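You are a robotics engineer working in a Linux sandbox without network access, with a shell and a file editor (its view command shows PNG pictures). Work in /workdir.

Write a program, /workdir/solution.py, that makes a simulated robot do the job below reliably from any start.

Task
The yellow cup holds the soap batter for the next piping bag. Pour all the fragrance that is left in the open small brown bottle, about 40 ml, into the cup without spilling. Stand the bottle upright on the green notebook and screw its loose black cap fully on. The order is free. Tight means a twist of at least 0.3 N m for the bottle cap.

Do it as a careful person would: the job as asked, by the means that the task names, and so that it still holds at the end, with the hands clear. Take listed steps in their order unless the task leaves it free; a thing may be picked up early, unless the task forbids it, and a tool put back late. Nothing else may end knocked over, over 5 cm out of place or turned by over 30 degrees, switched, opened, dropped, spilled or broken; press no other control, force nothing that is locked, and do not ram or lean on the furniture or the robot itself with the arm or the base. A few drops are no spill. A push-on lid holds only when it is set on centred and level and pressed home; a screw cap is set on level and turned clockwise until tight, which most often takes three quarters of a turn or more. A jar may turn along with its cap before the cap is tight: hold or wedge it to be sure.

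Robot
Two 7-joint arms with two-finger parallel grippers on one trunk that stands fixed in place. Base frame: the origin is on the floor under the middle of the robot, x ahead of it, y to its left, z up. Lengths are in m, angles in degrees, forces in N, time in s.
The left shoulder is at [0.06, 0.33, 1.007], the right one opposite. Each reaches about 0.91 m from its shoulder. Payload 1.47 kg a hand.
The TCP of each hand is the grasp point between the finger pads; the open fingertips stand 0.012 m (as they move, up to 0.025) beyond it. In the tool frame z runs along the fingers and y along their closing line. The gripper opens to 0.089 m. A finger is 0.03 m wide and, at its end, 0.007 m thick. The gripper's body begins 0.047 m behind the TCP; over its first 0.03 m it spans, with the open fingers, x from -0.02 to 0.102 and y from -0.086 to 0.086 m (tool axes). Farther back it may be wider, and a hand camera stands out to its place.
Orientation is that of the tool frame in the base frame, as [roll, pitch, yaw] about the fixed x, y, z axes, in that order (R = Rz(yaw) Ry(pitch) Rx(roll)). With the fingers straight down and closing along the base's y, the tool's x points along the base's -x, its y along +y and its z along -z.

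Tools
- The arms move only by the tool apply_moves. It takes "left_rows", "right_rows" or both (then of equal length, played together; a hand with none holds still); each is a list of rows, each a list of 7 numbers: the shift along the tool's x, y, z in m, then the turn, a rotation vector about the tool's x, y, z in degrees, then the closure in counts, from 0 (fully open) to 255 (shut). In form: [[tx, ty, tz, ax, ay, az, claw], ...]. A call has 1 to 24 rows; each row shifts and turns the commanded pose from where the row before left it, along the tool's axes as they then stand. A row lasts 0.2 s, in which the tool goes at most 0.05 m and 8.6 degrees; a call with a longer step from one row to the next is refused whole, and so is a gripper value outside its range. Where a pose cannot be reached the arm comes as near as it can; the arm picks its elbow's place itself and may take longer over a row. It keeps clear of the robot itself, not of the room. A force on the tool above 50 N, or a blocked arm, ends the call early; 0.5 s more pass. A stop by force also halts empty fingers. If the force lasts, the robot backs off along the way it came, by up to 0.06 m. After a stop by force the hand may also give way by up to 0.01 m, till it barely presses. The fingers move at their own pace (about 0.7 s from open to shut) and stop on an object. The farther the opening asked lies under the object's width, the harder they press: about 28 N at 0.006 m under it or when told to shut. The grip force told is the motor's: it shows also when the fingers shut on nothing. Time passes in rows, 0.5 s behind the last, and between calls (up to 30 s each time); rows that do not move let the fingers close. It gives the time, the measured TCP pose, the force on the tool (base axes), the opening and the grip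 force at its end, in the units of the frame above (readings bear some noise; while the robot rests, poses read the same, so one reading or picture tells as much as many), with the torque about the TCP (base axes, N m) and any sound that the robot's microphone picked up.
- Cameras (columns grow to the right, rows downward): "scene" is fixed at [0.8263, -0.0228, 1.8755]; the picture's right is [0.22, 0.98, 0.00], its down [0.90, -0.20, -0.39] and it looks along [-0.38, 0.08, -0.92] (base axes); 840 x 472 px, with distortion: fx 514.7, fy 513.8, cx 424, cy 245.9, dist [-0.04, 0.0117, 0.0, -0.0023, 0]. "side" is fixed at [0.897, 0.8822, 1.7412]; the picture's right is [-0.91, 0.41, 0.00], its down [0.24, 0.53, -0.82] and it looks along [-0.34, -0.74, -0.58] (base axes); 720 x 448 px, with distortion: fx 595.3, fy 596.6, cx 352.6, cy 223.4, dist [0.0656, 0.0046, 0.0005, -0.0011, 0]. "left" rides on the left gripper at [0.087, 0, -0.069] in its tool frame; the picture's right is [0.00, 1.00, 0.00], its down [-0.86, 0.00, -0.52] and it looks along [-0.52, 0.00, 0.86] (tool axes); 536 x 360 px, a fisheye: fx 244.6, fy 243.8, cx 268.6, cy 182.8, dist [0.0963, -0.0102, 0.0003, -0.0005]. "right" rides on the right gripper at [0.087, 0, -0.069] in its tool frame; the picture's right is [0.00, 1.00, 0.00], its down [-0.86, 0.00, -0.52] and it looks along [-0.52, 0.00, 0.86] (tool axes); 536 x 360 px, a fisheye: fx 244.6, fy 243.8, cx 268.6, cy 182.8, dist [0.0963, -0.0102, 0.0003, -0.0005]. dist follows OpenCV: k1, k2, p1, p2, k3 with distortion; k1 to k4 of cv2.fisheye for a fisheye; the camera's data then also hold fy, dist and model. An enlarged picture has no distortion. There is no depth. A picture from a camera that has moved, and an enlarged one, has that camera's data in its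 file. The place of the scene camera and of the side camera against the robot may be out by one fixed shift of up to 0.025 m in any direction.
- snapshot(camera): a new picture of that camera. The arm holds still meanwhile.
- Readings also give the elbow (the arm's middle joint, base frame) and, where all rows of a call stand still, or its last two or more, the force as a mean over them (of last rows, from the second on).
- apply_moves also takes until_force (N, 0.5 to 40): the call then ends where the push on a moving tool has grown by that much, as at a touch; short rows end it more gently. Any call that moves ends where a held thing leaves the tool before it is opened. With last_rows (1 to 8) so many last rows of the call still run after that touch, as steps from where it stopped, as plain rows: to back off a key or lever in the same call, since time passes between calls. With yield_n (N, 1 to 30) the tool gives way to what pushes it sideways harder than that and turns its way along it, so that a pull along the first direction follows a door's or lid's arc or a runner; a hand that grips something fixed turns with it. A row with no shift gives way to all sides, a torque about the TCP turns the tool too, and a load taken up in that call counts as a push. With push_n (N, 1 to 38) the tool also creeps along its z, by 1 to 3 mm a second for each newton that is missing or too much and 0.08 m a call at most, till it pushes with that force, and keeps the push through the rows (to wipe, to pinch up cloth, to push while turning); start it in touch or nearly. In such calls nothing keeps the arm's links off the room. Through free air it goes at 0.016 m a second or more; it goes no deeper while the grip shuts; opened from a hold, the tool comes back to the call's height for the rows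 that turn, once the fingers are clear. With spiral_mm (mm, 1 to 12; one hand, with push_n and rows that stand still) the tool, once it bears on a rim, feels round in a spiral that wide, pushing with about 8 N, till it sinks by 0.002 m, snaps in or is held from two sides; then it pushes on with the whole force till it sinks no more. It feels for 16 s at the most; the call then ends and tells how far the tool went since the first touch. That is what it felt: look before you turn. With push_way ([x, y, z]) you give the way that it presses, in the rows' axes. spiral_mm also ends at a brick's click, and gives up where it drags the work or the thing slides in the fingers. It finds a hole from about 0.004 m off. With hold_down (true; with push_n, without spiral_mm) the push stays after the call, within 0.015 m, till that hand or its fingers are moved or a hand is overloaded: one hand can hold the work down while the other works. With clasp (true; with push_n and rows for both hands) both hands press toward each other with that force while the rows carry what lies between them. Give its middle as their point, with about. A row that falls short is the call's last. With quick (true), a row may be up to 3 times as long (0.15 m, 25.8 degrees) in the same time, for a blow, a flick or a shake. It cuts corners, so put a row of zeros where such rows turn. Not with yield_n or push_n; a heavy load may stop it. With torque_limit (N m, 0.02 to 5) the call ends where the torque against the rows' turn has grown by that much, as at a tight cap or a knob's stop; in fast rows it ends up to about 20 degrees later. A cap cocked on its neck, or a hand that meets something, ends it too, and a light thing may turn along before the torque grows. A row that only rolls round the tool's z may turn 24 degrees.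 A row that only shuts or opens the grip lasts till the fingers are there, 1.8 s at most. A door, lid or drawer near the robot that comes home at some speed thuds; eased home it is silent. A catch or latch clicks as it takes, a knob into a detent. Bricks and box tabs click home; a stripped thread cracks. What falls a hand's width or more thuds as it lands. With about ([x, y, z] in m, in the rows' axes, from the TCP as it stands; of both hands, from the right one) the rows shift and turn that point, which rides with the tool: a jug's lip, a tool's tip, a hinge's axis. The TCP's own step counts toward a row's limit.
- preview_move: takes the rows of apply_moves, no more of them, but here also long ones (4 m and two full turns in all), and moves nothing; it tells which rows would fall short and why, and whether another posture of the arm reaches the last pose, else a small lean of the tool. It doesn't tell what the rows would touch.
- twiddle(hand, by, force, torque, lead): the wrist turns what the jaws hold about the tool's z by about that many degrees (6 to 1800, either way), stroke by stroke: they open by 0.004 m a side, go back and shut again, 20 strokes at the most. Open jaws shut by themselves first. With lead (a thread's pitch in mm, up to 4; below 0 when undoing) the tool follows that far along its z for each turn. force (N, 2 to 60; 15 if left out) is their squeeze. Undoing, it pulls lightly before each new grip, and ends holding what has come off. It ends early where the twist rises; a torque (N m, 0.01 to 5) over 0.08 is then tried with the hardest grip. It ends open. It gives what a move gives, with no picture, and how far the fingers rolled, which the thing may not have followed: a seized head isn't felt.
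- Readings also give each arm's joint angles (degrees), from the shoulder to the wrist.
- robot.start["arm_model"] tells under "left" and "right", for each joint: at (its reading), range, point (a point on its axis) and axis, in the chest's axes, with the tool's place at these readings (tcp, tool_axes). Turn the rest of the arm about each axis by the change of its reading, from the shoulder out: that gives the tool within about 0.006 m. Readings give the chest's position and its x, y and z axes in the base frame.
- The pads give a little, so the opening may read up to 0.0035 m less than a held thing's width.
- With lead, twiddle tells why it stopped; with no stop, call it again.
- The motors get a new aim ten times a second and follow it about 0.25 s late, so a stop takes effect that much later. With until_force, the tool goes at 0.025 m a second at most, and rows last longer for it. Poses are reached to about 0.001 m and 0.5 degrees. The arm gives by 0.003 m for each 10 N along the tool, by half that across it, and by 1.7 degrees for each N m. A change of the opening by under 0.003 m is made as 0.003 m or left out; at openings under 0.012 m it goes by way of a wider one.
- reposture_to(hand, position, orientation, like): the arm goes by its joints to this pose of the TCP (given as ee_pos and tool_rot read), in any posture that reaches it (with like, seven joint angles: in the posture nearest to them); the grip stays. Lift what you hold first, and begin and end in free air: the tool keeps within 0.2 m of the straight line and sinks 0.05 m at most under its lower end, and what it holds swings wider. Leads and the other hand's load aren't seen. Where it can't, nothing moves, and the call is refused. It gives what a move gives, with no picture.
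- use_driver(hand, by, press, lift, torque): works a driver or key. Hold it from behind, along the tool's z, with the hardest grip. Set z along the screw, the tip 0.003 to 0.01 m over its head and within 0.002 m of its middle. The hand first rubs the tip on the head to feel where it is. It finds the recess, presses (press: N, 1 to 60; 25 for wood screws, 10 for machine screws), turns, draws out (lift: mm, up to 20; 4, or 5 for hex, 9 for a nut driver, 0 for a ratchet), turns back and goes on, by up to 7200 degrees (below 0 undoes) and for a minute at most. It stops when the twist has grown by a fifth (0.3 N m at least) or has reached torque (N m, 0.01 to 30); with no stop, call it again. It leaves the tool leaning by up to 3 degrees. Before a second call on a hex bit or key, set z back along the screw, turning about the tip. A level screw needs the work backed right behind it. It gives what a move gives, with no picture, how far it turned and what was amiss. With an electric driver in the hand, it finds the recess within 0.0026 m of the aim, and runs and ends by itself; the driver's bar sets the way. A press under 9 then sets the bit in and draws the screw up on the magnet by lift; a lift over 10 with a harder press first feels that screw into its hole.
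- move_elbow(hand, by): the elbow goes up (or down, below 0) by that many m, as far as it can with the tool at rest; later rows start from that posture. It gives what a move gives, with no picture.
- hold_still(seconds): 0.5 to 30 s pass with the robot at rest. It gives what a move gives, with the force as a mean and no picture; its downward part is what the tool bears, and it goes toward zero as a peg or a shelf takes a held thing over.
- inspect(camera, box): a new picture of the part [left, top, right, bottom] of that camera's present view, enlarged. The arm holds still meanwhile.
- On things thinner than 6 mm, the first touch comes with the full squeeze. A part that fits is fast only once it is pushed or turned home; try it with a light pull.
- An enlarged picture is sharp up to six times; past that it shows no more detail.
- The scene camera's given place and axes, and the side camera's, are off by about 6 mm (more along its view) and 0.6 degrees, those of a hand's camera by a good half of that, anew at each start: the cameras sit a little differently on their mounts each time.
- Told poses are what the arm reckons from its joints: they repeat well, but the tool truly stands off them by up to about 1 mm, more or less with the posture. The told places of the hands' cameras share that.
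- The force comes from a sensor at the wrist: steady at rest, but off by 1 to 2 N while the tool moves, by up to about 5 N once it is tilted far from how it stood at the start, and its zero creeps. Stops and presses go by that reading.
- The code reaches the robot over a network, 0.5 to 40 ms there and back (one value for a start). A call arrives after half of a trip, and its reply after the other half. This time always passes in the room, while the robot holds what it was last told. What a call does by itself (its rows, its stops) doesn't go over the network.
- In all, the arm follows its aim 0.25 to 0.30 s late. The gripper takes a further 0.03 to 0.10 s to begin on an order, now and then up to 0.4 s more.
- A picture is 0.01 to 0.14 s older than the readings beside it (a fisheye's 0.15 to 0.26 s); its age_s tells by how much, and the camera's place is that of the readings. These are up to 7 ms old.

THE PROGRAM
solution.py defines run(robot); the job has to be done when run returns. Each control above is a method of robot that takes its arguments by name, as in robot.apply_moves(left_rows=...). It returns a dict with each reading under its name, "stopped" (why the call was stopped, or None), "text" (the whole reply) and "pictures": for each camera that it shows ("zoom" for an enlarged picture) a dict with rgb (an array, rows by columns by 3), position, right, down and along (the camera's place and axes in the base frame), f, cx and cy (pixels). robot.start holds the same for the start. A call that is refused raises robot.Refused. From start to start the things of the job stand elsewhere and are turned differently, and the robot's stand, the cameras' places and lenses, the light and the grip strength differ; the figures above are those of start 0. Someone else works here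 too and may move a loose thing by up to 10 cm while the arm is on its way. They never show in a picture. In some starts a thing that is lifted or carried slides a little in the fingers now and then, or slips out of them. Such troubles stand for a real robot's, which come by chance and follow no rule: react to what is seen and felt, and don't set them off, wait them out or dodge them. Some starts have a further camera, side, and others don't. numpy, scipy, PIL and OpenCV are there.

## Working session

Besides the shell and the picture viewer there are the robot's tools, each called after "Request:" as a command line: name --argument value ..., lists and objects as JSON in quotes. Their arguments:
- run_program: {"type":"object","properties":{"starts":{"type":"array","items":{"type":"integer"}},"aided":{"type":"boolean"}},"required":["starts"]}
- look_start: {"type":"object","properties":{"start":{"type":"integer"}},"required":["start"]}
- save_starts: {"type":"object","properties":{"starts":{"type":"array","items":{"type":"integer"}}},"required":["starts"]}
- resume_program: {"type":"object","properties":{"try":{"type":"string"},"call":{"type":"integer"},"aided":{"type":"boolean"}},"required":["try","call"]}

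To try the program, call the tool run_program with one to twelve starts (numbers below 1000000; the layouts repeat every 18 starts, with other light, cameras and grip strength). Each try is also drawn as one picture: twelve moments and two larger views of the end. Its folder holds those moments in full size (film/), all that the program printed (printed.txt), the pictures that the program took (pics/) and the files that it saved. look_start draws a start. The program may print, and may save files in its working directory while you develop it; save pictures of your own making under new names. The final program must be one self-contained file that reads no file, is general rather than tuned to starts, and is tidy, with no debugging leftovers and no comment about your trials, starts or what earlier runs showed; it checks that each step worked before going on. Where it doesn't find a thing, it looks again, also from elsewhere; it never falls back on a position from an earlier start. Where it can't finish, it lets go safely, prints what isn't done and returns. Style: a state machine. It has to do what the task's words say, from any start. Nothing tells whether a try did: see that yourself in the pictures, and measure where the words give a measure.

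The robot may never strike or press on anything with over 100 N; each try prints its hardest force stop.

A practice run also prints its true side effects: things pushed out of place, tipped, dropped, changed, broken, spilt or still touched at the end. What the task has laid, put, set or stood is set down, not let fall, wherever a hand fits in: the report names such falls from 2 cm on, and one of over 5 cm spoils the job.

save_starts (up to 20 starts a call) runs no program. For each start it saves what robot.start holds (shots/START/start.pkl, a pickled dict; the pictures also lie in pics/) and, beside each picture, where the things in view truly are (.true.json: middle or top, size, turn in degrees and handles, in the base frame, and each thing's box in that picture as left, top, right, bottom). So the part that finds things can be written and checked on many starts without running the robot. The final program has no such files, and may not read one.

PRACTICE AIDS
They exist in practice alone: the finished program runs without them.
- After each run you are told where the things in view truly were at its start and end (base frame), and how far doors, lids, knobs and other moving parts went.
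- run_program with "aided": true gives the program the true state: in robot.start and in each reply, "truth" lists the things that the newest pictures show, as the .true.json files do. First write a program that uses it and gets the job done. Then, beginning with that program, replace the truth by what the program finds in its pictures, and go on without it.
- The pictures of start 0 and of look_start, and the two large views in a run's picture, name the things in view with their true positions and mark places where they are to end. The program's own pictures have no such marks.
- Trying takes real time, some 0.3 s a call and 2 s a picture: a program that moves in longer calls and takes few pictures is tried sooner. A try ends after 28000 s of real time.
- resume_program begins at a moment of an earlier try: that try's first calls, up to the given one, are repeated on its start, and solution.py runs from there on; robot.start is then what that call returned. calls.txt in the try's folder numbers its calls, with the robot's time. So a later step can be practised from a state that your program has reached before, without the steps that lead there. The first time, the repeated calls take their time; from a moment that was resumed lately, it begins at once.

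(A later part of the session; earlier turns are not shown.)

```bash
cd /workdir; sed -n 1,400p src/e_job.py
```

```text
# ----------------------------------------------------------------------------------------------- the job

# A side grip. Its yaws, best first, count from the bottle's bearing as seen from the shoulder; the hand
# starts its approach turned about the shoulder by aside, to pass under the other arm.
Grip = namedtuple("Grip", "pitch height yaws aside")
CARRY_GRIP = Grip(20, 0.050, (45, 55, 35, 65, 25, 75, 90, 105, 15), 0)
HOLD_GRIP = Grip(15, 0.049, (28, 35, 22, 42, 50, 15, 60), 20)
# A grip on the loose cap from above; aside is how far, along its yaw, the pads' middle lies off the cap's.
CapGrip = namedtuple("CapGrip", "yaw pitch aside")
PITCH_RANGE = (30, 122)  # how far the hand can lean close to the counter
GRIP_DEPTH = 0.007       # the bottle's axis lies so far beyond the TCP
SIDE_OPENING, CAP_OPENING, TWIST_OPENING = 0.075, 0.05, 0.042
APPROACH = ((0.13, 0.17), (0.125, 0.07), (0.07, 0.03), (0.0, 0.0))    # stops before a side grip: back from it and above it
HIGH = 0.22              # the arms swing at this height over the counter, or higher
OVER_THINGS = 0.15       # at this height the fingertips clear the bottle and the cup
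OVER_CLUTTER = 0.046     # from this height on they go down by feel
LIFT = 0.016             # the bottle is carried so far over the counter
CAP_LIFT = 0.016         # and the cap so far over the notebook
POUR_YAWS = (55, 45, 65, 35, 75, 25, 85, 10, 100)
# The way of the bottle's mouth in pouring: tilt, distance left of the cup's axis, height over its foot.
POUR_WAY = np.array([[0, BESIDE_CUP, BOTTLE.height + LIFT], [20, 0.086, 0.148], [40, 0.061, 0.161], [60, 0.037, 0.165],
                     [75, 0.020, 0.164], [88, 0.011, 0.161], [110, 0.008, 0.161], [130, 0.002, 0.172],
                     [150, -0.004, 0.188]])
POUR_STOPS = ((35, 5), (60, 5), (76, 3), (92, 1.5), (106, 1.2), (125, 2), (150, 3))    # tilt, degrees a row
EMPTY_TILT = 140         # past this tilt the shoulder holds nothing back
OVER_MOUTH = 0.018       # the cap passes so far over the mouth: more than it can slide in the pads
SEATED = 0.102           # height of the cap's rim over the bottle's foot when it rests on the thread
TWIST_HEIGHT = 0.126     # that of the TCP while it turns the cap
STROKE = 35              # the cap is turned from so far before the holding hand's yaw to so far behind it
LEAST_TURN = 180         # a cap that binds sooner is not on its thread
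BINDING, TIGHT_ENOUGH, TIGHT = 0.12, 0.36, 0.41    # N m
MOST_SETBACKS = 16


class Job:
    """The state machine: each state is a method that returns the next one."""

    def __init__(self, robot):
        self.link = Link(robot)
        self.left, self.right = Arm(self.link, "left"), Arm(self.link, "right")
        self.bench = Bench()
        self.shifts = {name: np.zeros(3) for name in ("scene", "side") if name in robot.start["pictures"]}
        self.sighted = {}    # where the scene camera last saw each thing
        self.height_known = False
        self.poured = self.cap_on = self.tight = self.placed = self.centred = False
        self.cap_hand_waits = False    # whether the right hand is at the bottle
        self.cap_axis = UP             # from the loose cap's opening to its top
        self.failed_grips = []         # those tried in vain on the cap as it now lies
        self.turned = 0.0
        self.pour_yaw = self.hold_yaw = self.cap_home = self.twist_place = None

    def run(self):
        state, setbacks = self.begin, 0
        while state:
            try:
                state = state()
            except (Setback, LookupError, ValueError, cv2.error) as setback:
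                print(f"{state.__name__}: {setback}")
                setbacks += 1
                if state == self.give_up:
                    break
                state = self.recover if setbacks < MOST_SETBACKS else self.give_up
        steps = {"pouring the fragrance": self.poured, "screwing the cap tight": self.tight,
                 "standing the bottle on the notebook": self.placed}
        undone = [step for step, done in steps.items() if not done]
        print("Not done: " + "; ".join(undone) + "." if undone else "The job is done.")

    @property
    def bottle(self):
        return CAPPED if self.cap_on else BOTTLE

    def mouth(self):
        foot, axis = self.left.held()
        return foot + BOTTLE.height * axis

    # ---- states

    def begin(self):
        """Set the fixed cameras against the hands' cameras, which are placed more exactly."""
        pictures = self.link.robot.start["pictures"]
        hand_views = [arm.look(pictures.get(arm.hand)) for arm in (self.left, self.right)]
        near = [(thing, self.find(thing, view)) for view in hand_views for thing in (BOTTLE, CUP, CAP)]
        for camera in self.shifts:
            view = View(camera, pictures[camera], 0.0)
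            far = {thing: self.find(thing, view) for thing in (BOTTLE, CUP, CAP)}
            errors = [foot - far[thing] for thing, foot in near
                      if foot is not None and far[thing] is not None and apart(foot, far[thing]) < 0.06]
            if errors:
                self.shifts[camera] = np.median(errors, axis=0)
        return self.recover

    def recover(self):
        """Put down whatever is held and take the arms out of the way, the last to have come going first."""
        if self.cap_hand_waits and not self.cap_hand_is_low():
            self.wait_behind_neck()
        self.clear_away(self.left)
        self.cap_hand_waits = False
        self.clear_away(self.right)
        return self.survey

    def give_up(self):
        self.recover()

    def survey(self):
        """Find the things, and choose what is to be done next."""
        self.find_all()
        bench, foot = self.bench, self.bench.feet["bottle"]
        self.placed = self.poured and bench.on_notebook(foot, -BOTTLE.radius)
        if self.tight and self.placed and (self.centred or apart(foot, bench.notebook.middle) < 0.03):
            return None
        if self.placed and not self.tight and self.suits_capping(foot):
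            return self.reach_over_cap if self.cap_on else self.take_cap
        return self.take_bottle

    def take_bottle(self):
        self.take_from_side(CARRY_GRIP)
        del self.bench.feet["bottle"]
        return self.carry_to_notebook if self.poured else self.carry_to_cup

    def carry_to_cup(self):
        """Bring the bottle round the near side of the cup to its left, from where it is tilted."""
        arm, cup = self.left, self.bench.feet["cup"]
        routes = Routes(self.bench, arm.held()[0])
        goals = {yaw: cup + BESIDE_CUP * heading(yaw + 90) for yaw in POUR_YAWS}
        for yaw in sorted(goals, key=lambda yaw: min(routes.room[cell_of(goals[yaw])], 0.03), reverse=True):
            way = self.low_way(routes.to(goals[yaw]), yaw)
            tilting = [self.pour_pose(yaw, tilt) for tilt in np.arange(10, POUR_WAY[-1, 0] + 1, 10)]
            if self.is_clear(arm, way + tilting):
                self.pour_yaw = yaw
                return self.pour if self.carry(way) else self.carry_to_cup
        raise Setback("no way to the cup is clear")

    def pour(self):
        """Tilt the bottle over the cup until it has run dry, minding both at each stop."""
        arm, tilt = self.left, 0
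        self.confirm(CUP, arm.look())
        try:
            for goal, pace in POUR_STOPS:
                way = [self.pour_pose(self.pour_yaw, angle) for angle in np.linspace(tilt, goal, 5)]
                arm.move(*way, step=0.012, step_turn=pace)
                tilt, view = goal, arm.look()
                self.check_grip(arm, view)
                if 55 < tilt < 100 and not shows_cup(view, self.bench.feet["cup"]):
                    raise Setback("the cup is not under the bottle's mouth")
            if lean(arm.held()[1]) < EMPTY_TILT:
                raise Setback("the bottle is not tilted far enough to run dry")
            for _ in range(5):
                arm.rest(2)
                if not shows_drips(arm.look(), arm.look(), self.mouth()):
                    break
            self.poured = True
        finally:
            if arm.has_hold():
                self.right_bottle()
        self.check_grip(arm, arm.look())
        return self.carry_to_notebook

    def carry_to_notebook(self):
        """Stand the bottle on the notebook, as near its middle as leaves both hands room to cap it."""
        arm, bench = self.left, self.bench
        routes, middle = Routes(bench, arm.held()[0]), bench.notebook.middle
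        goals = [middle + out * heading(angle) for out in (0, 0.02, 0.04, 0.055, 0.07)
                 for angle in range(0, 360 if out else 1, 30)]
        for goal in goals:
            if bench.on_notebook(goal, -0.032) and (self.tight or self.suits_capping(goal, spare=0.006)):
                for yaw in arm.outward(goal) + np.array([35, 45, 25]):
                    way = self.low_way(routes.to(goal), yaw)
                    if self.is_clear(arm, way):
                        if not self.carry(way):
                            return self.carry_to_notebook
                        self.set_down(arm)
                        self.centred = self.tight
                        return self.recover
        raise Setback("no way to the notebook is clear")

    def take_cap(self):
        """Come down over the cap, see how it lies, and pick it up."""
        arm, foot, views = self.right, self.bench.feet["cap"], []
        plan = self.plan_cap_grip(self.bench.feet)
        if plan is None:
            raise Setback("the right hand has no clear way to the cap")
        grip, joints = plan
        first, *stops = self.cap_approach(foot, grip)
        arm.open(OPEN)
        arm.swing(first, joints)
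        for stop in stops[:2]:
            arm.move(stop)
            views.append(arm.look())
            self.check_unmoved()
        self.confirm_cap(views)
        arm.open(CAP_OPENING)
        self.close_on_cap(grip)
        plain = self.cap_axis[2] == 1 and grip.pitch == 90 and not grip.aside
        return self.carry_cap if plain else self.shift_cap

    def shift_cap(self):
        """Put an awkwardly lying cap down where there is room, turned as far toward upright as the hand leans."""
        arm, bench = self.right, self.bench
        middle = arm.load.foot + CAP.middle_height(self.cap_axis) * arm.load.axis
        pitch = self.release_pitch(CapGrip(arm.yaw, arm.pitch, middle[0] * (abs(middle[0]) > 0.008)))
        load, axis = arm.load, arm.aim.axes.T @ self.cap_axis
        up = tool_axes(0, pitch).T @ UP
        lowest = max(0.015, *(middle - [[side, 0, fingertip(arm.width)] for side in (-0.015, 0.015)]) @ up)
        arm.load = Load(HELD_CAP, middle - lowest * up, up)
        lifted = shifted(arm.aim, (bench.notebook.middle[2] + CAP_LIFT - self.cap_home[2]) * UP)
        places = CELLS[(bench.room() > 0.05) & bench.level(CELLS) & (arm.reach(CELLS) < 0.6)]
        places = sorted(map(bench.standing, places), key=lambda place: apart(place, self.cap_home))
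        for place, swing in product(places[:200:20], (0, 30, -30, 60, -60, 90, -90, 130, -130)):
            yaw = arm.yaw + swing
            there = Pose(np.r_[place[:2], lifted.place[2]], tool_axes(yaw, arm.pitch))
            way = [lifted, there, arm.carrying(place + 0.02 * UP, yaw)]
            if self.is_clear(arm, way):
                arm.move(*way, step=0.015, step_turn=5)
                self.set_down(arm)
                axis = arm.aim.axes @ axis
                self.cap_axis = UP if lean(axis) < 50 else -UP if lean(axis) > 120 else unit(axis * [1, 1, 0])
                return self.recover
        arm.load = load
        raise Setback("there is no room to put the cap down")

    def carry_cap(self):
        """Bring the cap low round to the bottle's far side, where it waits for the left hand to take hold.

        Where there is no room for that, it waits behind the bottle's mouth.
        """
        arm, bench, home = self.right, self.bench, self.cap_home
        bottle, room, low = bench.feet["bottle"], bench.room(), bench.notebook.middle[2] + CAP_LIFT
        lifted, behind_neck = arm.carrying(np.r_[home[:2], low], arm.yaw), self.cap_waiting_place()
        start = np.clip(wrapped(bearing(home - bottle) - self.hold_yaw), -75, 75)
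        for angle, distance in product((20, 0, 35, -20), (0.13, 0.115, 0.145, 0.16)):
            arc = np.array([bottle + distance * heading(self.hold_yaw + on) for on in np.linspace(start, angle, 5)])
            place = bench.standing(arc[-1])
            way = [lifted] + [arm.carrying(np.r_[point[:2], low], self.hold_yaw) for point in arc]
            way.append(arm.carrying(place + CAP_LIFT * UP, self.hold_yaw))
            if bench.level(place) and room[cell_of(arc)].min() > 0.035 and self.is_clear(arm, way + self.rise()[:1]):
                arm.move(*way, step=0.015)
                self.cap_home = place
                if self.plan_grip(bottle, HOLD_GRIP, bench.feet, yaw=self.hold_yaw) is None:
                    self.wait_behind_neck()
                return self.hold_bottle
        near = behind_neck + 0.14 * heading(bearing(home - behind_neck))
        way = [lifted, arm.carrying(np.r_[near[:2], low], self.hold_yaw), arm.carrying(near, self.hold_yaw)]
        if apart(home, behind_neck) < 0.17 or not self.is_clear(arm, way):
            way = [arm.carrying(np.r_[home[:2], behind_neck[2]], arm.yaw)]
        arm.move(*way, arm.carrying(behind_neck, self.hold_yaw), step=0.015)
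        return self.hold_bottle

    def reach_over_cap(self):
        """Bring the empty right hand to just behind a cap that is on but not tight."""
        arm, foot = self.right, self.bench.feet["bottle"]
        above = self.high_over(foot, self.hold_yaw)
        arm.swing(above, self.posture(arm, above, DOWN_POSTURE))
        arm.open(TWIST_OPENING)
        self.wait_behind_neck()
        return self.hold_bottle

    def hold_bottle(self):
        self.cap_hand_waits = True
        self.take_from_side(HOLD_GRIP, self.hold_yaw)
        if not self.cap_on:
            return self.seat_cap
        self.twist_place = self.left.held()[0] + TWIST_HEIGHT * UP
        self.right.move(Pose(self.twist_place + 0.026 * UP, self.right.aim.axes), step=0.01)
        return self.screw_cap

    def seat_cap(self):
        """Set the cap level on the neck, as the hands' cameras see both, and feel it home."""
        arm = self.right
        for _ in range(3):
            foot = self.measure_grips()
            arm.move(arm.carrying(self.cap_waiting_place(OVER_MOUTH), self.hold_yaw), step=0.01)
            arm.move_exactly(arm.carrying(foot + (BOTTLE.height + OVER_MOUTH) * UP, self.hold_yaw))
            if arm.feel_down(OVER_MOUTH + 0.017) and arm.held()[0][2] - foot[2] > SEATED + 0.003:
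                self.link.call("apply_moves", right_rows=[[0, 0, 0, 0, 0, 0, 255]] * 5, push_n=8, spiral_mm=5)
                arm.aim = arm.pose
            if not arm.has_hold():
                raise Setback("the cap has left the fingers")
            if abs(arm.held()[0][2] - foot[2] - SEATED) < 0.004 and apart(arm.held()[0], foot) < 0.007:
                middle = arm.aim.place + arm.aim.axes @ (arm.load.foot * [1, 0, 1])
                self.twist_place = np.r_[middle[:2], foot[2] + TWIST_HEIGHT]
                self.cap_on, self.turned = True, 0.0
                arm.open(TWIST_OPENING)
                arm.relax()
                return self.screw_cap
        raise Setback("the cap does not go down over the neck")

    def screw_cap(self):
        """Turn the cap clockwise, stroke by stroke, until the wrist feels it tight."""
        arm = self.right
        for _ in range(12):
            self.grasp_cap(STROKE)
            idle = arm.mean("moment", 2)[2]
            binds = self.turn_cap(-2 * STROKE, 4, torque_limit=BINDING)
            if binds and self.turned < LEAST_TURN:
                return self.ease_cap
            twist = arm.mean("moment", 2)[2] - idle
            while (binds or twist > BINDING / 2) and twist < TIGHT and arm.yaw > self.hold_yaw - STROKE - 8:
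                self.turn_cap(-np.clip((TIGHT - twist) / 0.025, 1.5, 5), 2)
                twist = arm.mean("moment", 2)[2] - idle
            arm.open(TWIST_OPENING)
            if twist >= TIGHT_ENOUGH:
                print(f"The cap is tight at {twist:.2f} N m, after {self.turned:.0f} degrees.")
                self.tight = True
                return self.recover
        raise Setback("the cap turns without getting tight")

    def ease_cap(self):
        """Turn a cap that binds too soon, as a cocked one does, back until it lies level on the thread."""
        self.right.open(TWIST_OPENING)
        for _ in range(2 + int(self.turned / (2 * STROKE))):
            self.grasp_cap(-STROKE)
            self.turn_cap(2 * STROKE, 4, torque_limit=TIGHT)
            self.right.open(TWIST_OPENING)
        self.turned = 0.0
        raise Setback("the cap bound before it was down")

    # ---- looking

    def fixed_view(self, camera):
        """The view of the scene or side camera, with what the arms cover marked."""
        view = View(camera, self.link.picture(camera), self.shifts[camera])
        for arm in (self.left, self.right):
            view.hide_balls(arm.chain.balls(arm.joints, arm.width) + [0, 0, 0, 0.008])
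            if arm.load:
                view.hide_balls(arm.load_balls() + [0, 0, 0, 0.008])
        return view

    def enlarged(self, view, point):
        """A new view, enlarged, of what a camera that has not moved shows round the point."""
        reply = self.link.call("inspect", camera=view.camera, box=view.box_round(point, 4))
        return View(view.camera, reply["pictures"]["zoom"], view.shift, view.white)

    def views(self):
        """One view of the counter after another, for as long as something is missing."""
        for camera in self.shifts:
            yield self.fixed_view(camera)
        for arm, across in ((self.left, 0.25), (self.right, 0.25), (self.left, 0.0), (self.right, 0.0)):
            place = np.array([0.52, arm.side * across, self.bench.height + HIGH + 0.03])
            pose = Pose(place, tool_axes(arm.side * 35, 40))
            arm.swing(pose, self.posture(arm, pose, SIDE_POSTURE))
            yield arm.look()
            self.park(arm)

    def find(self, thing, view, expected=None):
        """The foot of the thing in a view, tried first where it is expected; None if it does not show."""
        bench = self.bench
        bottle = self.left.held()[0] if self.left.load else bench.feet.get("bottle")

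        def possible(place):    # from above, the bottle's mouth looks like the cap
            mouth = thing is CAP and bottle is not None and BOTTLE.covers(view, bottle, place, bench.height, -0.004)
            return within_work(place) and not mouth

        find = thing.near(view, expected) if expected is not None else None
        find = find or thing.search(view, bench.height, possible)
        if find is None or abs(find.foot[2] - bench.ground(find.foot)) < 0.005:
            return find and find.foot
        rise = 0.7 * thing.height * UP
        foot = view.along_sight(find.foot + rise, bench.ground(find.foot) + rise[2]) - rise
        find = thing.near(view, foot)
        return find.foot if find else foot

    def find_cap(self, view):
        """Look closely at what may be the loose cap, and failing that at the bottle's top."""
        bench, bottle = self.bench, self.bench.feet["bottle"]
        spots = [spot for spot in CAP.spots(view, bench.height)
                 if spot[0] > bench.edge - 0.01 and not BOTTLE.covers(view, bottle, spot, spot[2], -0.004)]
        for spot in spots[:4]:
            find = CAP.lying([self.enlarged(view, spot)], spot, bench.rests(spot), self.cap_axis)
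            if find:
                bench.feet["cap"] = find.foot
                return
        if self.poured and CAPPED.in_sight(view, bottle):
            self.cap_on = shows_cap_on(self.enlarged(view, bottle + BOTTLE.height * UP), bottle)

    def find_all(self):
        bench, wanted, views = self.bench, (self.bottle, CUP), []
        bench.feet, bench.notebook, self.cap_on = {}, None, self.tight
        for view in self.views():
            views.append(view)
            bench.notebook = bench.notebook or find_notebook(view, bench.height)
            for thing in wanted:
                foot = None if thing.name in bench.feet else self.find(thing, view)
                if foot is not None:
                    bench.feet[thing.name] = foot
            bench.chart(views)
            if "bottle" in bench.feet and "cap" not in bench.feet and not self.cap_on:
                self.find_cap(view)
                bench.chart(views)
            if len(views) == 1:
                self.sighted = dict(bench.feet)
            found = [*bench.feet, bench.notebook and "notebook", self.cap_on and "cap"]
            missing = [name for name in ("bottle", "cup", "cap", "notebook") if name not in found]
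            if not missing and (self.poured or bench.charted_round(bench.feet["cup"])):
                break
        for arm in (self.left, self.right):
            self.park(arm)
        if missing:
            raise Setback("nowhere to be seen: " + ", ".join(missing))

    def moved_things(self):
```

```bash
cd /workdir; sed -n 400,800p src/e_job.py
```

```text
    def moved_things(self):
        """The things that the scene camera now shows elsewhere, with their new places."""
        bench, view, moved = self.bench, self.fixed_view("scene"), {}
        for thing in (self.bottle, CUP) if self.poured else (BOTTLE, CUP, CAP):
            if thing.name in bench.feet and thing.name in self.sighted:
                before = self.sighted[thing.name]
                in_sight = thing.in_sight(view, before)
                foot = self.find(thing, view, before) if in_sight or thing is CUP else None
                if foot is None and in_sight:
                    raise Setback(f"the {thing.name} is gone from its place")
                if foot is not None and apart(foot, before) > 0.015:
                    moved[thing.name] = foot
        notebook = find_notebook(view, bench.height)
        if notebook and apart(notebook.middle, bench.notebook.middle) > 0.02:
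            moved["notebook"] = notebook
        return moved

    def check_unmoved(self):
        moved = self.moved_things()
        if moved:
            raise Setback("no longer where it was: " + ", ".join(moved))

    def confirm(self, thing, view):
        """Take a standing thing's exact place from a hand camera's view."""
        expected = self.bench.feet[thing.name]
        foot = self.find(thing, view, expected)
        if foot is None or apart(foot, expected) > 0.025:
            raise Setback(f"the {thing.name} is not where it was seen")
        self.bench.feet[thing.name] = foot

    def confirm_cap(self, views):
        """Take the loose cap's exact place from the right camera's views, and make sure of how it lies."""
        bench, expected, planned = self.bench, self.bench.feet["cap"], self.cap_axis
        spots = [spot for spot in CAP.spots(views[0], expected[2]) if apart(spot, expected) < 0.03]
        middle = spots[0] if spots else expected + CAP.middle_height(planned) * UP
        find = CAP.lying(views, middle, bench.rests(middle), planned)
        if find is None:
            raise Setback("the cap is not where it was seen")
        bench.feet["cap"], self.cap_axis = find.foot, find.axis
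        if find.axis @ planned < np.cos(np.radians(15)):
            raise Setback(f"the cap lies otherwise than expected, tilted by {lean(find.axis):.0f} degrees")

    def measure_height(self, views):
        """The counter's height, from the bottle as seen from several places."""
        bench = self.bench
        before = bench.feet["bottle"]
        find = self.bottle.fit(views, before, UP, 0.03 * np.eye(6)[:3], 0.006)
        if find.match > 0.8:
            rise = (find.foot[2] - before[2]) * UP
            bench.feet = {name: foot + rise for name, foot in bench.feet.items()} | {"bottle": find.foot}
            bench.height, self.height_known = bench.height + rise[2], True

    def left_view(self):
        view = self.left.look()
        if self.cap_hand_waits:
            view.hide_gripper(self.right.pose, self.right.width)
        return view

    def check_grip(self, arm, *views, least=0.004):
        """Make sure that the load is still held, and note a slide of more than least; tells whether it shows."""
        if not arm.has_hold():
            raise Setback(f"the {arm.load.thing.name} has slipped out of the {arm.hand} hand")
        thing, pose, (foot, axis) = arm.load.thing, arm.pose, arm.held()
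        find = thing.in_grip(views, pose, foot, axis)
        if find and np.linalg.norm(find.foot - foot + (find.axis - axis) * thing.height) > least:
            axis = find.axis if find.axis @ axis < np.cos(np.radians(3)) else axis
            top = find.foot + find.axis * thing.height
            arm.load = Load(thing, pose.axes.T @ (top - axis * thing.height - pose.place), pose.axes.T @ axis)
        return find is not None

    def measure_grips(self):
        """Show the cap, just behind the neck, to both hands' cameras; returns the bottle's foot."""
        arm = self.right
        for _ in range(3):
            self.wait_behind_neck()
            from_above, before, expected = arm.look(), arm.pose.place, arm.load.foot
            from_above.hide_balls(self.left.load_balls())
            arm.move(arm.carrying(self.cap_waiting_place(0.005), self.hold_yaw), step=0.01)
            view = self.left_view()
            from_above.eye += arm.pose.place - before    # that camera has gone down with the cap
            self.check_grip(self.left, view, least=0.0)
            if self.check_grip(arm, view, from_above, least=0.0) and np.linalg.norm(arm.load.foot - expected) < 0.004:
                break
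        foot, axis = self.left.held()
        if lean(axis) > 4:
            raise Setback("the bottle leans in the holding hand")
        if arm.load.foot[2] - CAP.height > fingertip(arm.width) - 0.004 or abs(arm.load.foot[0]) > 0.011:
            raise Setback("the cap has slid to the very edge of the pads")
        return foot

    def cap_hand_is_low(self):
        return apart(self.right.aim.place, self.bench.feet["bottle"]) > 0.08

    # ---- planning

    def posture(self, arm, pose, like):
        joints = arm.chain.solve(pose, like)
        if joints is None:
            raise Setback(f"a pose is out of the {arm.hand} arm's reach")
        return joints

    def margin(self, arm, poses, joints, width, feet):
        """By how much the arm, starting from joints, keeps the distances it should on a way; below 0 if not.

        The left arm is parked whenever the right one goes far, so only the left minds the other.
        """
        least, others = 1.0, self.right.chain.balls(self.right.joints, self.right.width)
        for pose in [poses[0]] + steps_along(poses, 0.03, 10):
            before, joints = joints, arm.chain.solve(pose, joints, 12)
            if joints is None or np.abs(joints - before).max() > 30:
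                return -1.0
            balls = arm.chain.balls(joints, width)
            tall, flat = self.bench.clearance(balls, feet)
            least = min(least, tall - 0.008, 3 * flat, gap_between(balls, others) if arm is self.left else 1.0)
        return least

    def is_clear(self, arm, way):
        """Whether the arm keeps its distances on the way, or at least comes no nearer to things than it is."""
        now, later = (self.margin(arm, poses, arm.joints, arm.width, self.bench.feet)
                      for poses in ([arm.aim], steps_along([arm.aim, *way], 0.03, 10)))
        return later > np.clip(now - 0.002, -0.007, 0)

    def grip_pose(self, foot, yaw, grip, back=0.0, above=0.0):
        return Pose(foot - (GRIP_DEPTH + back) * heading(yaw) + (grip.height + above) * UP, tool_axes(yaw, grip.pitch))

    def over(self, foot, yaw, height, pitch=90):
        """The pose at this height in which the fingers point down at a cap at foot."""
        axes = tool_axes(yaw, pitch)
        return Pose(foot + CAP.height / 2 * UP + axes[:, 2] / axes[2, 2] * (height - CAP.height / 2), axes)

    def high_over(self, foot, yaw, pitch=90):
        """Where the right hand comes down from: nearer its shoulder, for it reaches less far up there."""
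        return shifted(self.over(foot, yaw, HIGH, pitch), -0.06 * heading(self.right.outward(foot)))

    def best_plan(self, arm, ways, like, width, feet, spare):
        """Of the ways, the first that is well clear, else the clearest: its key and its first posture."""
        best, most = None, spare
        for key, way in ways.items():
            joints = arm.chain.solve(way[0], like)
            margin = -1.0 if joints is None else self.margin(arm, way, joints, width, feet)
            if margin > most:
                best, most = (key, joints), margin
            if most > spare + 0.01:
                break
        return best

    def approach(self, foot, yaw, grip):
        """The stops on the way to a side grip, the last of them the grip's own pose."""
        first, *others = [self.grip_pose(foot, yaw, grip, *stop) for stop in APPROACH]
        return [self.left.swung(first, grip.aside), *others]

    def plan_grip(self, foot, grip, feet, spare=0.0, yaw=None):
        yaws = np.add(grip.yaws, self.left.outward(foot)) if yaw is None else [yaw]
        ways = {yaw: self.approach(foot, yaw, grip) for yaw in yaws}
        others = {name: foot for name, foot in feet.items() if name != "bottle"}
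        return self.best_plan(self.left, ways, SIDE_POSTURE, SIDE_OPENING, others, spare)

    def touching(self, foot, grip):
        """The pose in which the open fingertips touch the ground on both sides of the cap."""
        tip = np.abs(heading(grip.pitch)) @ [0.015, fingertip(CAP_OPENING), 0]
        return self.over(foot + grip.aside * heading(grip.yaw), grip.yaw, tip, grip.pitch)

    def cap_approach(self, foot, grip):
        """The stops on the way down to the cap; the camera leans no further than upright while it looks."""
        looking = min(grip.pitch, 90)
        return [self.high_over(foot, grip.yaw, looking),
                *[self.over(foot, grip.yaw, height, looking) for height in (OVER_THINGS, 0.068)],
                *[shifted(self.touching(foot, grip), above * UP) for above in (OVER_CLUTTER, 0.015)]]

    def release_pitch(self, grip):
        """The pitch at which a cap so gripped is put down: such that it ends upright, or at least on its side."""
        tilt = lean(self.cap_axis) * (1 if self.cap_axis @ heading(grip.yaw) > -0.1 else -1)
        pitch = np.clip(grip.pitch - tilt, *PITCH_RANGE)
        enough = 100 if abs(tilt) > 125 else 35
        return pitch if abs(tilt - grip.pitch + pitch) < enough and not grip.aside else grip.pitch

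    def cap_grips(self, foot):
        """The grips across the cap that keep the pads off the notebook's edge, the best first."""
        upright, flat, outward = self.cap_axis[2] == 1, abs(self.cap_axis[2]) == 1, self.right.outward(foot)
        swings = np.array([0, *np.outer(range(20, 180, 20), [1, -1]).flat])
        grips = []
        for pitch in (90, 78, 66) if upright else (105, 120, 90, 58, 78, 66):
            best = outward - 60 if pitch > 90 else self.hold_yaw if pitch == 90 else outward
            yaws = best + swings if flat else bearing(self.cap_axis) + np.array([0, 180])
            grips += [CapGrip(yaw, pitch, aside) for aside in (0, 0.011, -0.011) for yaw in yaws]
        grips.sort(key=lambda grip: (sum(abs(wrapped(grip.yaw - other.yaw)) < 30 for other in self.failed_grips),
                                     self.release_pitch(grip) == grip.pitch, grip.aside != 0))
        if not flat or foot[2] > self.bench.height + NOTEBOOK_HEIGHT / 2:
            return grips
        pads = np.array(list(product((-0.015, 0.015), (-0.033, 0, 0.033), [0])))
        return [grip for grip in grips if not self.bench.on_notebook(
            foot + (pads + [grip.aside, 0, 0]) @ turn(grip.yaw * UP).T, 0.005).any()]

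    def plan_cap_grip(self, feet, spare=0.0):
        others = {name: foot for name, foot in feet.items() if name != "cap"}
        ways = {grip: self.cap_approach(feet["cap"], grip) for grip in self.cap_grips(feet["cap"])}
        return self.best_plan(self.right, ways, DOWN_POSTURE, OPEN, others, spare)

    def suits_capping(self, foot, spare=0.0):
        """Whether the bottle can be held and capped at foot; notes the holding hand's yaw for it."""
        feet = self.bench.feet | {"bottle": foot}
        plan = self.plan_grip(foot, HOLD_GRIP, {"cup": feet["cup"]}, spare)
        if plan is None:
            return False
        self.hold_yaw = plan[0]
        waiting = self.over(foot + (0.037 + spare) * heading(plan[0]), plan[0], 0.17)
        return (self.right.chain.solve(waiting, DOWN_POSTURE) is not None
                and (self.cap_on or self.plan_cap_grip(feet, spare) is not None))

    def cap_waiting_place(self, above=0.025):
        return self.bench.feet["bottle"] + 0.036 * heading(self.hold_yaw) + (BOTTLE.height + above) * UP

    def rise(self):
        """The way of the cap from where it waits low to behind the bottle's mouth."""
        place = self.cap_waiting_place()
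        return [self.right.carrying(place + back * heading(self.hold_yaw), self.hold_yaw) for back in (0.025, 0)]

    def way_up(self, arm):
        """The stops by which an empty hand leaves the things on the counter."""
        pose, counter = arm.aim, self.bench.height
        if arm is self.left and self.cap_hand_waits:
            return self.approach(self.bench.feet["bottle"], self.hold_yaw, HOLD_GRIP)[::-1]
        clear, high = (np.r_[pose.place[:2], counter + height] for height in (OVER_THINGS + 0.005, HIGH))
        if arm is self.left:
            return [Pose(high, pose.axes)]
        down, inward = tool_axes(arm.yaw, 90), -0.06 * heading(arm.outward(pose.place))
        return [shifted(pose, 0.03 * UP), Pose(clear, down), Pose(high + inward, down)]

    def low_way(self, points, yaw):
        """Poses that lift the bottle and carry it along the points, turning the hand to yaw meanwhile."""
        feet = np.c_[points, self.bench.ground(points, 0.05) + LIFT]
        return list(map(self.left.carrying, feet, np.linspace(self.left.yaw, yaw, len(feet))))

    def pour_pose(self, yaw, tilt):
        arm, cup = self.left, self.bench.feet["cup"]
        aside, height = (np.interp(tilt, POUR_WAY[:, 0], POUR_WAY[:, i]) for i in (1, 2))
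        axes = turn(tilt * heading(yaw)) @ arm.carrying(cup, yaw).axes
        mouth = cup + aside * heading(yaw + 90) + height * UP
        pose = Pose(mouth - axes @ (arm.load.foot + BOTTLE.height * arm.load.axis), axes)
        balls, rise = hand_balls(pose, arm.width), 0.0
        while self.bench.clearance(balls + [0, 0, rise, 0], {"cup": cup})[0] < 0.01 and rise < 0.03:
            rise += 0.002
        return shifted(pose, rise * UP)

    # ---- handling

    def take_from_side(self, grip, yaw=None):
        """Close in on the standing bottle with the left hand, looking at each stop, and grasp its body."""
        arm, bench, views = self.left, self.bench, []
        plan = self.plan_grip(bench.feet["bottle"], grip, bench.feet, yaw=yaw)
        if plan is None:
            raise Setback("the left hand has no clear way to the bottle")
        yaw, joints = plan
        arm.open(OPEN)
        arm.swing(self.approach(bench.feet["bottle"], yaw, grip)[0], joints)
        for stop in range(1 if grip.aside else 0, len(APPROACH)):
            arm.move(self.approach(bench.feet["bottle"], yaw, grip)[stop], step=0.02)
            views.append(self.left_view())
            self.confirm(self.bottle, views[-1])
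            cup = CUP.near(views[-1], bench.feet["cup"])
            if cup and min(cup.seen, cup.match) > 0.85:
                bench.feet["cup"] = cup.foot
            if stop < 3:
                self.check_unmoved()
            if stop == 1:
                arm.open(SIDE_OPENING)
            if stop == 2 and not self.height_known:
                self.measure_height(views)
        self.close_on_bottle(yaw, grip)

    def close_on_bottle(self, yaw, grip):
        foot = self.bench.feet["bottle"]
        self.left.move_exactly(self.grip_pose(foot, yaw, grip))
        self.left.grasp(self.bottle, foot)

    def carry(self, way):
        """Follow a low way in short legs; False if the bottle slid or a thing moved, so that it needs a new plan."""
        arm, ideal = self.left, self.grip_pose(np.zeros(3), 0, CARRY_GRIP)
        for leg in np.array_split(np.arange(len(way)), 1 + len(way) // 9):
            arm.move(*[way[i] for i in leg], step=0.014)
            self.check_grip(arm, arm.look())
            if np.linalg.norm(arm.load.foot + ideal.axes.T @ ideal.place) > 0.007:
                self.set_down(arm)
                self.confirm(self.bottle, arm.look())
                self.close_on_bottle(arm.yaw, CARRY_GRIP)
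                del self.bench.feet["bottle"]
                return False
            moved = self.moved_things()
            if moved:
                self.bench.notebook = moved.pop("notebook", self.bench.notebook)
                self.bench.feet.update(moved)
                self.sighted.update(moved)
                return False
        return True

    def close_on_cap(self, grip):
        """Feel for the ground beside the cap with the open fingertips, and shut them just over it."""
        arm, foot, axis = self.right, self.bench.feet["cap"], self.cap_axis
        touching = self.touching(foot, grip)
        self.failed_grips.append(grip)
        arm.move_exactly(shifted(touching, OVER_CLUTTER * UP), step=0.02)
        touched = arm.feel_down(OVER_CLUTTER + 0.016)
        above = arm.pose.place[2] - touching.place[2]
        if not touched or above > (0.006 if abs(axis[2]) == 1 else 0.016):
            raise Setback("the fingertips did not meet the ground beside the cap")
        arm.move(shifted(arm.aim, 0.0035 * UP))
        find = CAP.resting(arm.look(), foot + CAP.middle_height(axis) * UP, axis, foot[2] + above * (above < 0.006))
        if find.match < 0.5:
            raise Setback("the cap is not between the fingers")
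        if apart(find.foot, foot) > 0.002:
            arm.move(shifted(arm.aim, (find.foot - foot) * [1, 1, 0]), step=0.005)
        arm.grasp(HELD_CAP, find.foot)
        self.cap_home, self.failed_grips = self.bench.feet.pop("cap"), []

    def wait_behind_neck(self):
        """Bring the right hand up to just behind the neck, clear of the left hand's way."""
        arm, waiting = self.right, self.cap_waiting_place()
        if not arm.has_hold():
            arm.open(max(arm.width, TWIST_OPENING))
        if arm.load and self.cap_hand_is_low():
            way = self.rise()
        else:
            pose = arm.carrying(waiting, self.hold_yaw) if arm.load else self.over(waiting, self.hold_yaw, 0.015)
            way = [shifted(arm.aim, max(pose.place[2] - arm.aim.place[2], 0) * UP), pose]
        arm.move(*way, step=0.012)

    def right_bottle(self):
        """Bring the tilted bottle back the way it came, till it hangs upright beside the cup."""
        arm = self.left
        tilts = np.linspace(min(lean(arm.held()[1]), POUR_WAY[-1, 0]), 0, 16)
        arm.move(*[self.pour_pose(self.pour_yaw, tilt) for tilt in tilts], step=0.014, step_turn=6)

    def set_down(self, arm):
        """Lower the load until it is felt to stand, and open the fingers; not on the notebook's edge, though."""
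        bench, thing, foot = self.bench, arm.load.thing, arm.held()[0]
        if not bench.level(foot):
            foot[:2] = min(CELLS[bench.level(CELLS) & (bench.room() > 0.02)], key=lambda place: apart(place, foot))
            arm.move(arm.carrying(foot, arm.yaw), step=0.014)
        arm.move(arm.carrying(np.r_[foot[:2], min(foot[2], bench.ground(foot) + 0.015)], arm.yaw), step=0.01)
        if not arm.feel_down(arm.aim.place[2] - bench.ground(foot) - 0.015):
            raise Setback(f"the {thing.name} meets no ground")
        bench.feet[thing.name] = bench.standing(arm.held()[0])
        arm.open(CAP_OPENING if thing is HELD_CAP else SIDE_OPENING)

    def grasp_cap(self, swing):
        """Shut the right hand, turned by swing from the holding hand's yaw, on the cap that sits on the neck."""
        arm = self.right
        if not self.left.has_hold():
            raise Setback("the left hand has lost the bottle")
        arm.move(Pose(self.twist_place, tool_axes(self.hold_yaw + swing, 90)), step=0.015, step_turn=8)
        arm.pinch(CAP)

    def turn_cap(self, angle, pace, **options):
        """Turn the cap counter-clockwise by angle; tells whether it was stopped."""
        arm, before = self.right, self.right.yaw
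        stopped = arm.play([Pose(self.twist_place, tool_axes(before + angle, 90))], 0.01, pace, **options)
        self.turned += before - arm.yaw
        return bool(stopped)

    def clear_away(self, arm):
        """Let go of the load where it can stand, draw the hand back and up, and park the arm."""
        if arm.has_hold() and arm.load.thing is HELD_CAP and apart(arm.held()[0], self.cap_home) > 0.03:
            feet = [np.r_[foot[:2], self.cap_waiting_place()[2]] for foot in (arm.held()[0], self.cap_home)]
            arm.move(*[arm.carrying(foot, arm.yaw) for foot in feet], step=0.015)
        if arm.has_hold():
            self.set_down(arm)
        top = self.bench.height + HIGH
        if arm.aim.place[2] < top - 0.02:
            arm.open(max(arm.width, SIDE_OPENING if arm is self.left else TWIST_OPENING))
            way = [stop for stop in self.way_up(arm) if stop.place[2] > arm.aim.place[2] + 0.01]
            stopped = arm.play(way, 0.02, 7)
            arm.relax()
            if stopped or arm.aim.place[2] < top - 0.05:
                raise Setback(stopped or f"the {arm.hand} hand does not come up")
        self.park(arm)

    def park(self, arm):
        pose = Pose(np.array([0.36, arm.side * 0.5, self.bench.height + 0.3]), tool_axes(arm.side * 60, 30))
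        if np.linalg.norm(arm.pose.place - pose.place) > 0.02:
            arm.swing(pose, self.posture(arm, pose, SIDE_POSTURE))
        arm.open(OPEN)


def run(robot):
    Job(robot).run()
```

```bash
cd /workdir; cat dev/t4.py; cat dev/caps.py; cat dev/lg.py; cat dev/tail.py; ls runs | tail -20
```

```text
from caps import *
from s5 import pairs
import time
rows=[]; ranks=[]; bad=0
for r in R:
    b=Bench(); b.notebook=Notebook(*r['notebook']); b.feet=dict(r['feet']); t=r['truth']; c=np.array(t['centre']); s='%s %3d'%(r['id'],t['tilt']); flag=False
    for cam in ('scene','side'):
        if cam not in r: continue
        v=View(cam,r[cam]['pic'],r['shifts'][cam]); 
        if cam=='scene': b.chart([v])
        sp=[p for p in CAP.spots(v,.9) if p[0]>b.edge-.01 and not BOTTLE.covers(v,b.feet['bottle'],p,.914,-.004)]; d=[apart(p,c) for p in sp]; k=int(np.argmin(d)); ranks.append((k,len(sp)))
        pic=dict(r[cam+'_zoom']['pic']); 
        pic['rgb']=cv2.resize(np.asarray(pic['rgb']),None,fx=2/3,fy=2/3,interpolation=cv2.INTER_AREA); pic['f']*=2/3; pic['cx']=(pic['cx']+.5)*2/3-.5; pic['cy']=(pic['cy']+.5)*2/3-.5
        z=View(cam,pic,r['shifts'][cam],v.white)
        f=CAP.lying([z],sp[k],b.rests(sp[k]),UP) if d[k]<0.04 else None
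        s+=' |%d/%d '%(k,len(sp))+('m%.2f'%f.match if f else 'None d%.0f'%(d[k]*1000)); flag|=f is None or f.match<.7
        if 'bottle_zoom' in r and cam=='scene': print('cap on?',shows_cap_on(View(cam,r['bottle_zoom']['pic'],r['shifts'][cam],v.white),b.feet['bottle']),end=' ')
    t0=time.time(); f=CAP.lying([hview(h) for h in r['hand'][:2]],c+[.006,-.004,0],b.rests(c),UP)
    s+=' |'+('%3.0f %4.0f m%.2f e%.1f'%(lean(f.axis),bearing(f.axis),f.match,apart(f.foot,c)*1000) if f else 'None'); flag|=f is None or abs(lean(f.axis)-t['tilt'])>8 or f.match<.8
    if flag: print(s)
print(len(R),np.bincount([k for k,n in ranks]),max(n for k,n in ranks),time.time()-t0)
for run,mid,ang in (('046_start103',(.629,-.259),151),('046_start113',(.531,-.137),99)):
    b=Bench(); b.notebook=Notebook(np.array([*mid,.913]),cv2.boxPoints((mid,(.155,.21),ang)))
    for n,vs,c,tilt in pairs(run):
        sp=[s for s in CAP.spots(vs[0],.9) if apart(s,c)<.03]; m=sp[0] if sp else c; f=CAP.lying(vs,m,b.rests(m),UP)
        print(run[-3:],n,tilt,f and '%3.0f %4.0f m%.2f e%.1f'%(lean(f.axis),bearing(f.axis),f.match,apart(f.foot,c)*1000),end='; ')
from lg import *
R=[]
for f in sorted(glob.glob('../runs/03[89]*/caps.pkl')+glob.glob('../runs/04*/caps.pkl')):
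    for i,r in enumerate(pickle.load(open(f,'rb'))):
        if r.get('truth'): r['id']=f[8:11]+'_'+f[17:20]+'.%d'%i; R.append(r)
def gam(rgb): return np.clip(255*(np.asarray(rgb)[:,:,::-1]/255.)**0.6,0,255).astype(np.uint8)
def hview(s):
    p=Pose(*s['pose']); v=View('right',s['pic'],p.axes@s['mount']); v.hide_gripper(p,s['width']); return v
from main import *
import pickle,glob,sys
from cal import draw, rpose
np.set_printoptions(precision=1,suppress=True,linewidth=170)
def load(run):
    return {n:(c,rd,o) for n,c,rd,o in pickle.load(open(sorted(glob.glob('../runs/%s*'%run))[-1]+'/log.pkl','rb'))}
def view(L,n,mount=(0,0,0),shift=0):
    c,rd,o=L[n]
    if c in('left','right'):
        p=rpose(rd,c); v=View(c,o['pictures'][c],p.axes@np.array(mount)/1000); v.hide_gripper(p,rd[c+'_gripper_width'])
    else: v=View(c,o['pictures'][c],shift)
    return v
def true(L,n,name):
    h={'bottle':.056,'cup':.059,'cap':.008}[name]
    for m in sorted(L,reverse=True):
        if m<=n:
            for t in L[m][2].get('truth',[]):
                if t['name'].endswith(name): return np.array(t['centre'])-h*UP
def crop(im,v,p,k,r=110):
    if np.any(v.project(p)*k<0) or np.any(v.project(p)*k>im.shape[1::-1]): return np.zeros((2*r,2*r,3),np.uint8)
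    u=np.int32(v.project(p)*k); im=cv2.copyMakeBorder(im,2*r,2*r,2*r,2*r,0); return im[u[1]+r:u[1]+3*r,u[0]+r:u[0]+3*r]
def sheet(ims,cols=2,W=700,H=470):
    out=[]
    for im in ims:
        s=min(W/im.shape[1],H/im.shape[0]); im=cv2.resize(im,None,fx=s,fy=s,interpolation=cv2.INTER_AREA); k=np.zeros((H,W,3),np.uint8); k[:im.shape[0],:im.shape[1]]=im[:H,:W]; out.append(k)
    while len(out)%cols: out.append(out[0]*0)
    cv2.imwrite('../m0.png',np.vstack([np.hstack(out[i:i+cols]) for i in range(0,len(out),cols)]))


# ---- development hooks
import pickle, time, traceback
np.set_printoptions(precision=1, suppress=True, linewidth=170, floatmode="fixed")
_N = {"bottle": "fragrance bottle", "cup": "plastic cup", "cap": "bottle cap", "notebook": "notebook"}
_LOG, _T = [], {}
_F, _print, _SUM = open("trace.txt", "w"), print, []
def print(*a):
    t = " ".join(str(x) for x in a); _F.write(t + "\n"); _F.flush()
    if t.startswith("  drips"): _SUM.append(t[8:].replace("0.", ".").replace(" ", "/"))
    elif t.startswith("  turned"): _SUM[:] = [x for x in _SUM if not x.startswith("turned")] + [t.strip()[:28]]
    elif t.startswith("  down"): _SUM.append("dn")
    elif t.startswith(("   sound", "  MOVED")) or t.startswith("   stop") and "torque" not in t and "it sank" not in t or not t.startswith((" ", "#")): _print(t[:150])
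def _wrap(cls, name, after=None, before=None):
    f = getattr(cls, name)
    def g(self, *a, **k):
        if before: before(self, *a, **k)
        r = f(self, *a, **k)
        if after: after(self, r, *a, **k)
        return r
    g.__name__ = name; setattr(cls, name, g)
def _call(self, r, name, **k):
    self.n = getattr(self, "n", 0) + 1
    for t in r.get("truth", []): _T[t["name"]] = t
    if "spiral_mm" in k: print("  spiral", r["stopped"], r["right_ee_pos"], r["right_contact_force"], r.get("the right tool went since the first touch"), r["time_s"]); _SUM.append("SP")
    if name == "snapshot": _LOG.append((self.n, k["camera"], {a: b for a, b in self.readings.items() if a not in ("pictures", "text")}, r))
    if r.get("stopped") and "as was asked" not in r["stopped"]: print("   stop", self.n, r["stopped"][:90])
    if "sound" in r.get("text", "") or "heard" in r.get("text", ""): print("   sound", self.n, [l for l in r["text"].split("\n") if "sound" in l or "heard" in l])
_wrap(Link, "call", _call)
def _err(thing, foot, axis=UP):
    t = _T.get(_N[thing.name]); h = {"bottle": .056, "cup": .059, "cap": .008}[thing.name]
    return "" if t is None else "err %s tilt %s" % ((foot + axis * h - t["centre"]) * 1000, t["tilt"])
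for _s in "begin recover survey take_bottle carry_to_cup pour take_cap shift_cap reach_over_cap carry_cap hold_bottle seat_cap screw_cap ease_cap carry_to_notebook".split():
    _wrap(Job, _s, before=lambda self, _s=_s: print("#", _s, getattr(self.link, "n", 0), "t", self.link.readings["time_s"]))
_wrap(Job, "confirm", lambda self, r, thing, view: print("  confirm", thing.name, _err(thing, self.bench.feet[thing.name])))
_wrap(Job, "confirm_cap", lambda self, r, v: print("  confirm cap", _err(CAP, self.bench.feet["cap"]), self.cap_axis*10))
_wrap(Job, "find_cap", lambda self, r, v: print("  find cap", v.camera, "cap" in self.bench.feet and _err(CAP, self.bench.feet["cap"]), self.cap_on))
_wrap(Job, "measure_height", lambda self, r, v: print("  height %.4f" % self.bench.height, self.height_known, self.left.mount * 1000, "%.2f" % self.left.mount_match))
_wrap(Round, "in_grip", lambda self, r, view, pose, foot, axis: self is HELD_CAP and print("  cap fit", r and ((r.foot - foot) @ pose.axes * 1000, "%.2f %.2f" % (r.match, r.seen))))
def _grip(self, r, arm, *view, **k):
    _LOG.append((-self.link.n, "load", arm.hand, (arm.load.foot, arm.load.axis, self.left.mount, self.right.mount, self.bench.feet.get("bottle"))))
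    key = tuple(np.round(arm.load.foot, 4)); t = _T.get(_N[arm.load.thing.name]); foot, axis = arm.held()
    off = t is not None and np.linalg.norm(foot + axis * arm.load.thing.height / 2 - t["centre"]) > 0.0035
    if key != getattr(arm, "_key", None) or off: print("  grip", self.link.n, arm.hand[0], arm.load.foot * 1000, "%.0f" % np.degrees(np.arctan2(-arm.load.axis[2], arm.load.axis[0])), _err(arm.load.thing, *arm.held()), "w %.4f" % arm.width)
    arm._key = key
_wrap(Job, "check_grip", _grip)
_wrap(Job, "moved_things", lambda self, r: r and print("  MOVED", r))
_wrap(Job, "set_down", lambda self, r, arm: print("  down", {n: np.round(f * 1000).astype(int).tolist() for n, f in self.bench.feet.items()}))
_wrap(Job, "turn_cap", lambda self, r, *a, **k: print("  turn %.0f" % self.turned, self.right.reading("contact_force"), self.right.reading("moment") * 100))
_wrap(Arm, "feel_down", lambda self, r, d: print("  feel", r, "z %.4f" % self.pose.place[2], "foot %.4f" % self.held()[0][2] if self.load else ""))
def _guard(name):
    f = getattr(Job, name)
    def g(self):
        try: return f(self)
        except (LookupError, ValueError, cv2.error): traceback.print_exc(); raise
    g.__name__ = name; setattr(Job, name, g)
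for _s in "begin recover survey take_bottle carry_to_cup pour take_cap shift_cap reach_over_cap carry_cap hold_bottle seat_cap screw_cap ease_cap carry_to_notebook".split(): _guard(_s)
def run(robot):
    t = time.process_time()
    try: Job(robot).run()
    except Exception: traceback.print_exc()
    print("cpu %.0f" % (time.process_time() - t), *_SUM)
    pickle.dump(_LOG, open("log.pkl", "wb"))
045_start11
045_start12
045_start13
045_start14
045_start15
045_start16
045_start17
045_start9
046_start100
046_start101
046_start102
046_start103
046_start105
046_start107
046_start108
046_start109
046_start112
046_start113
046_start114
046_start115
```

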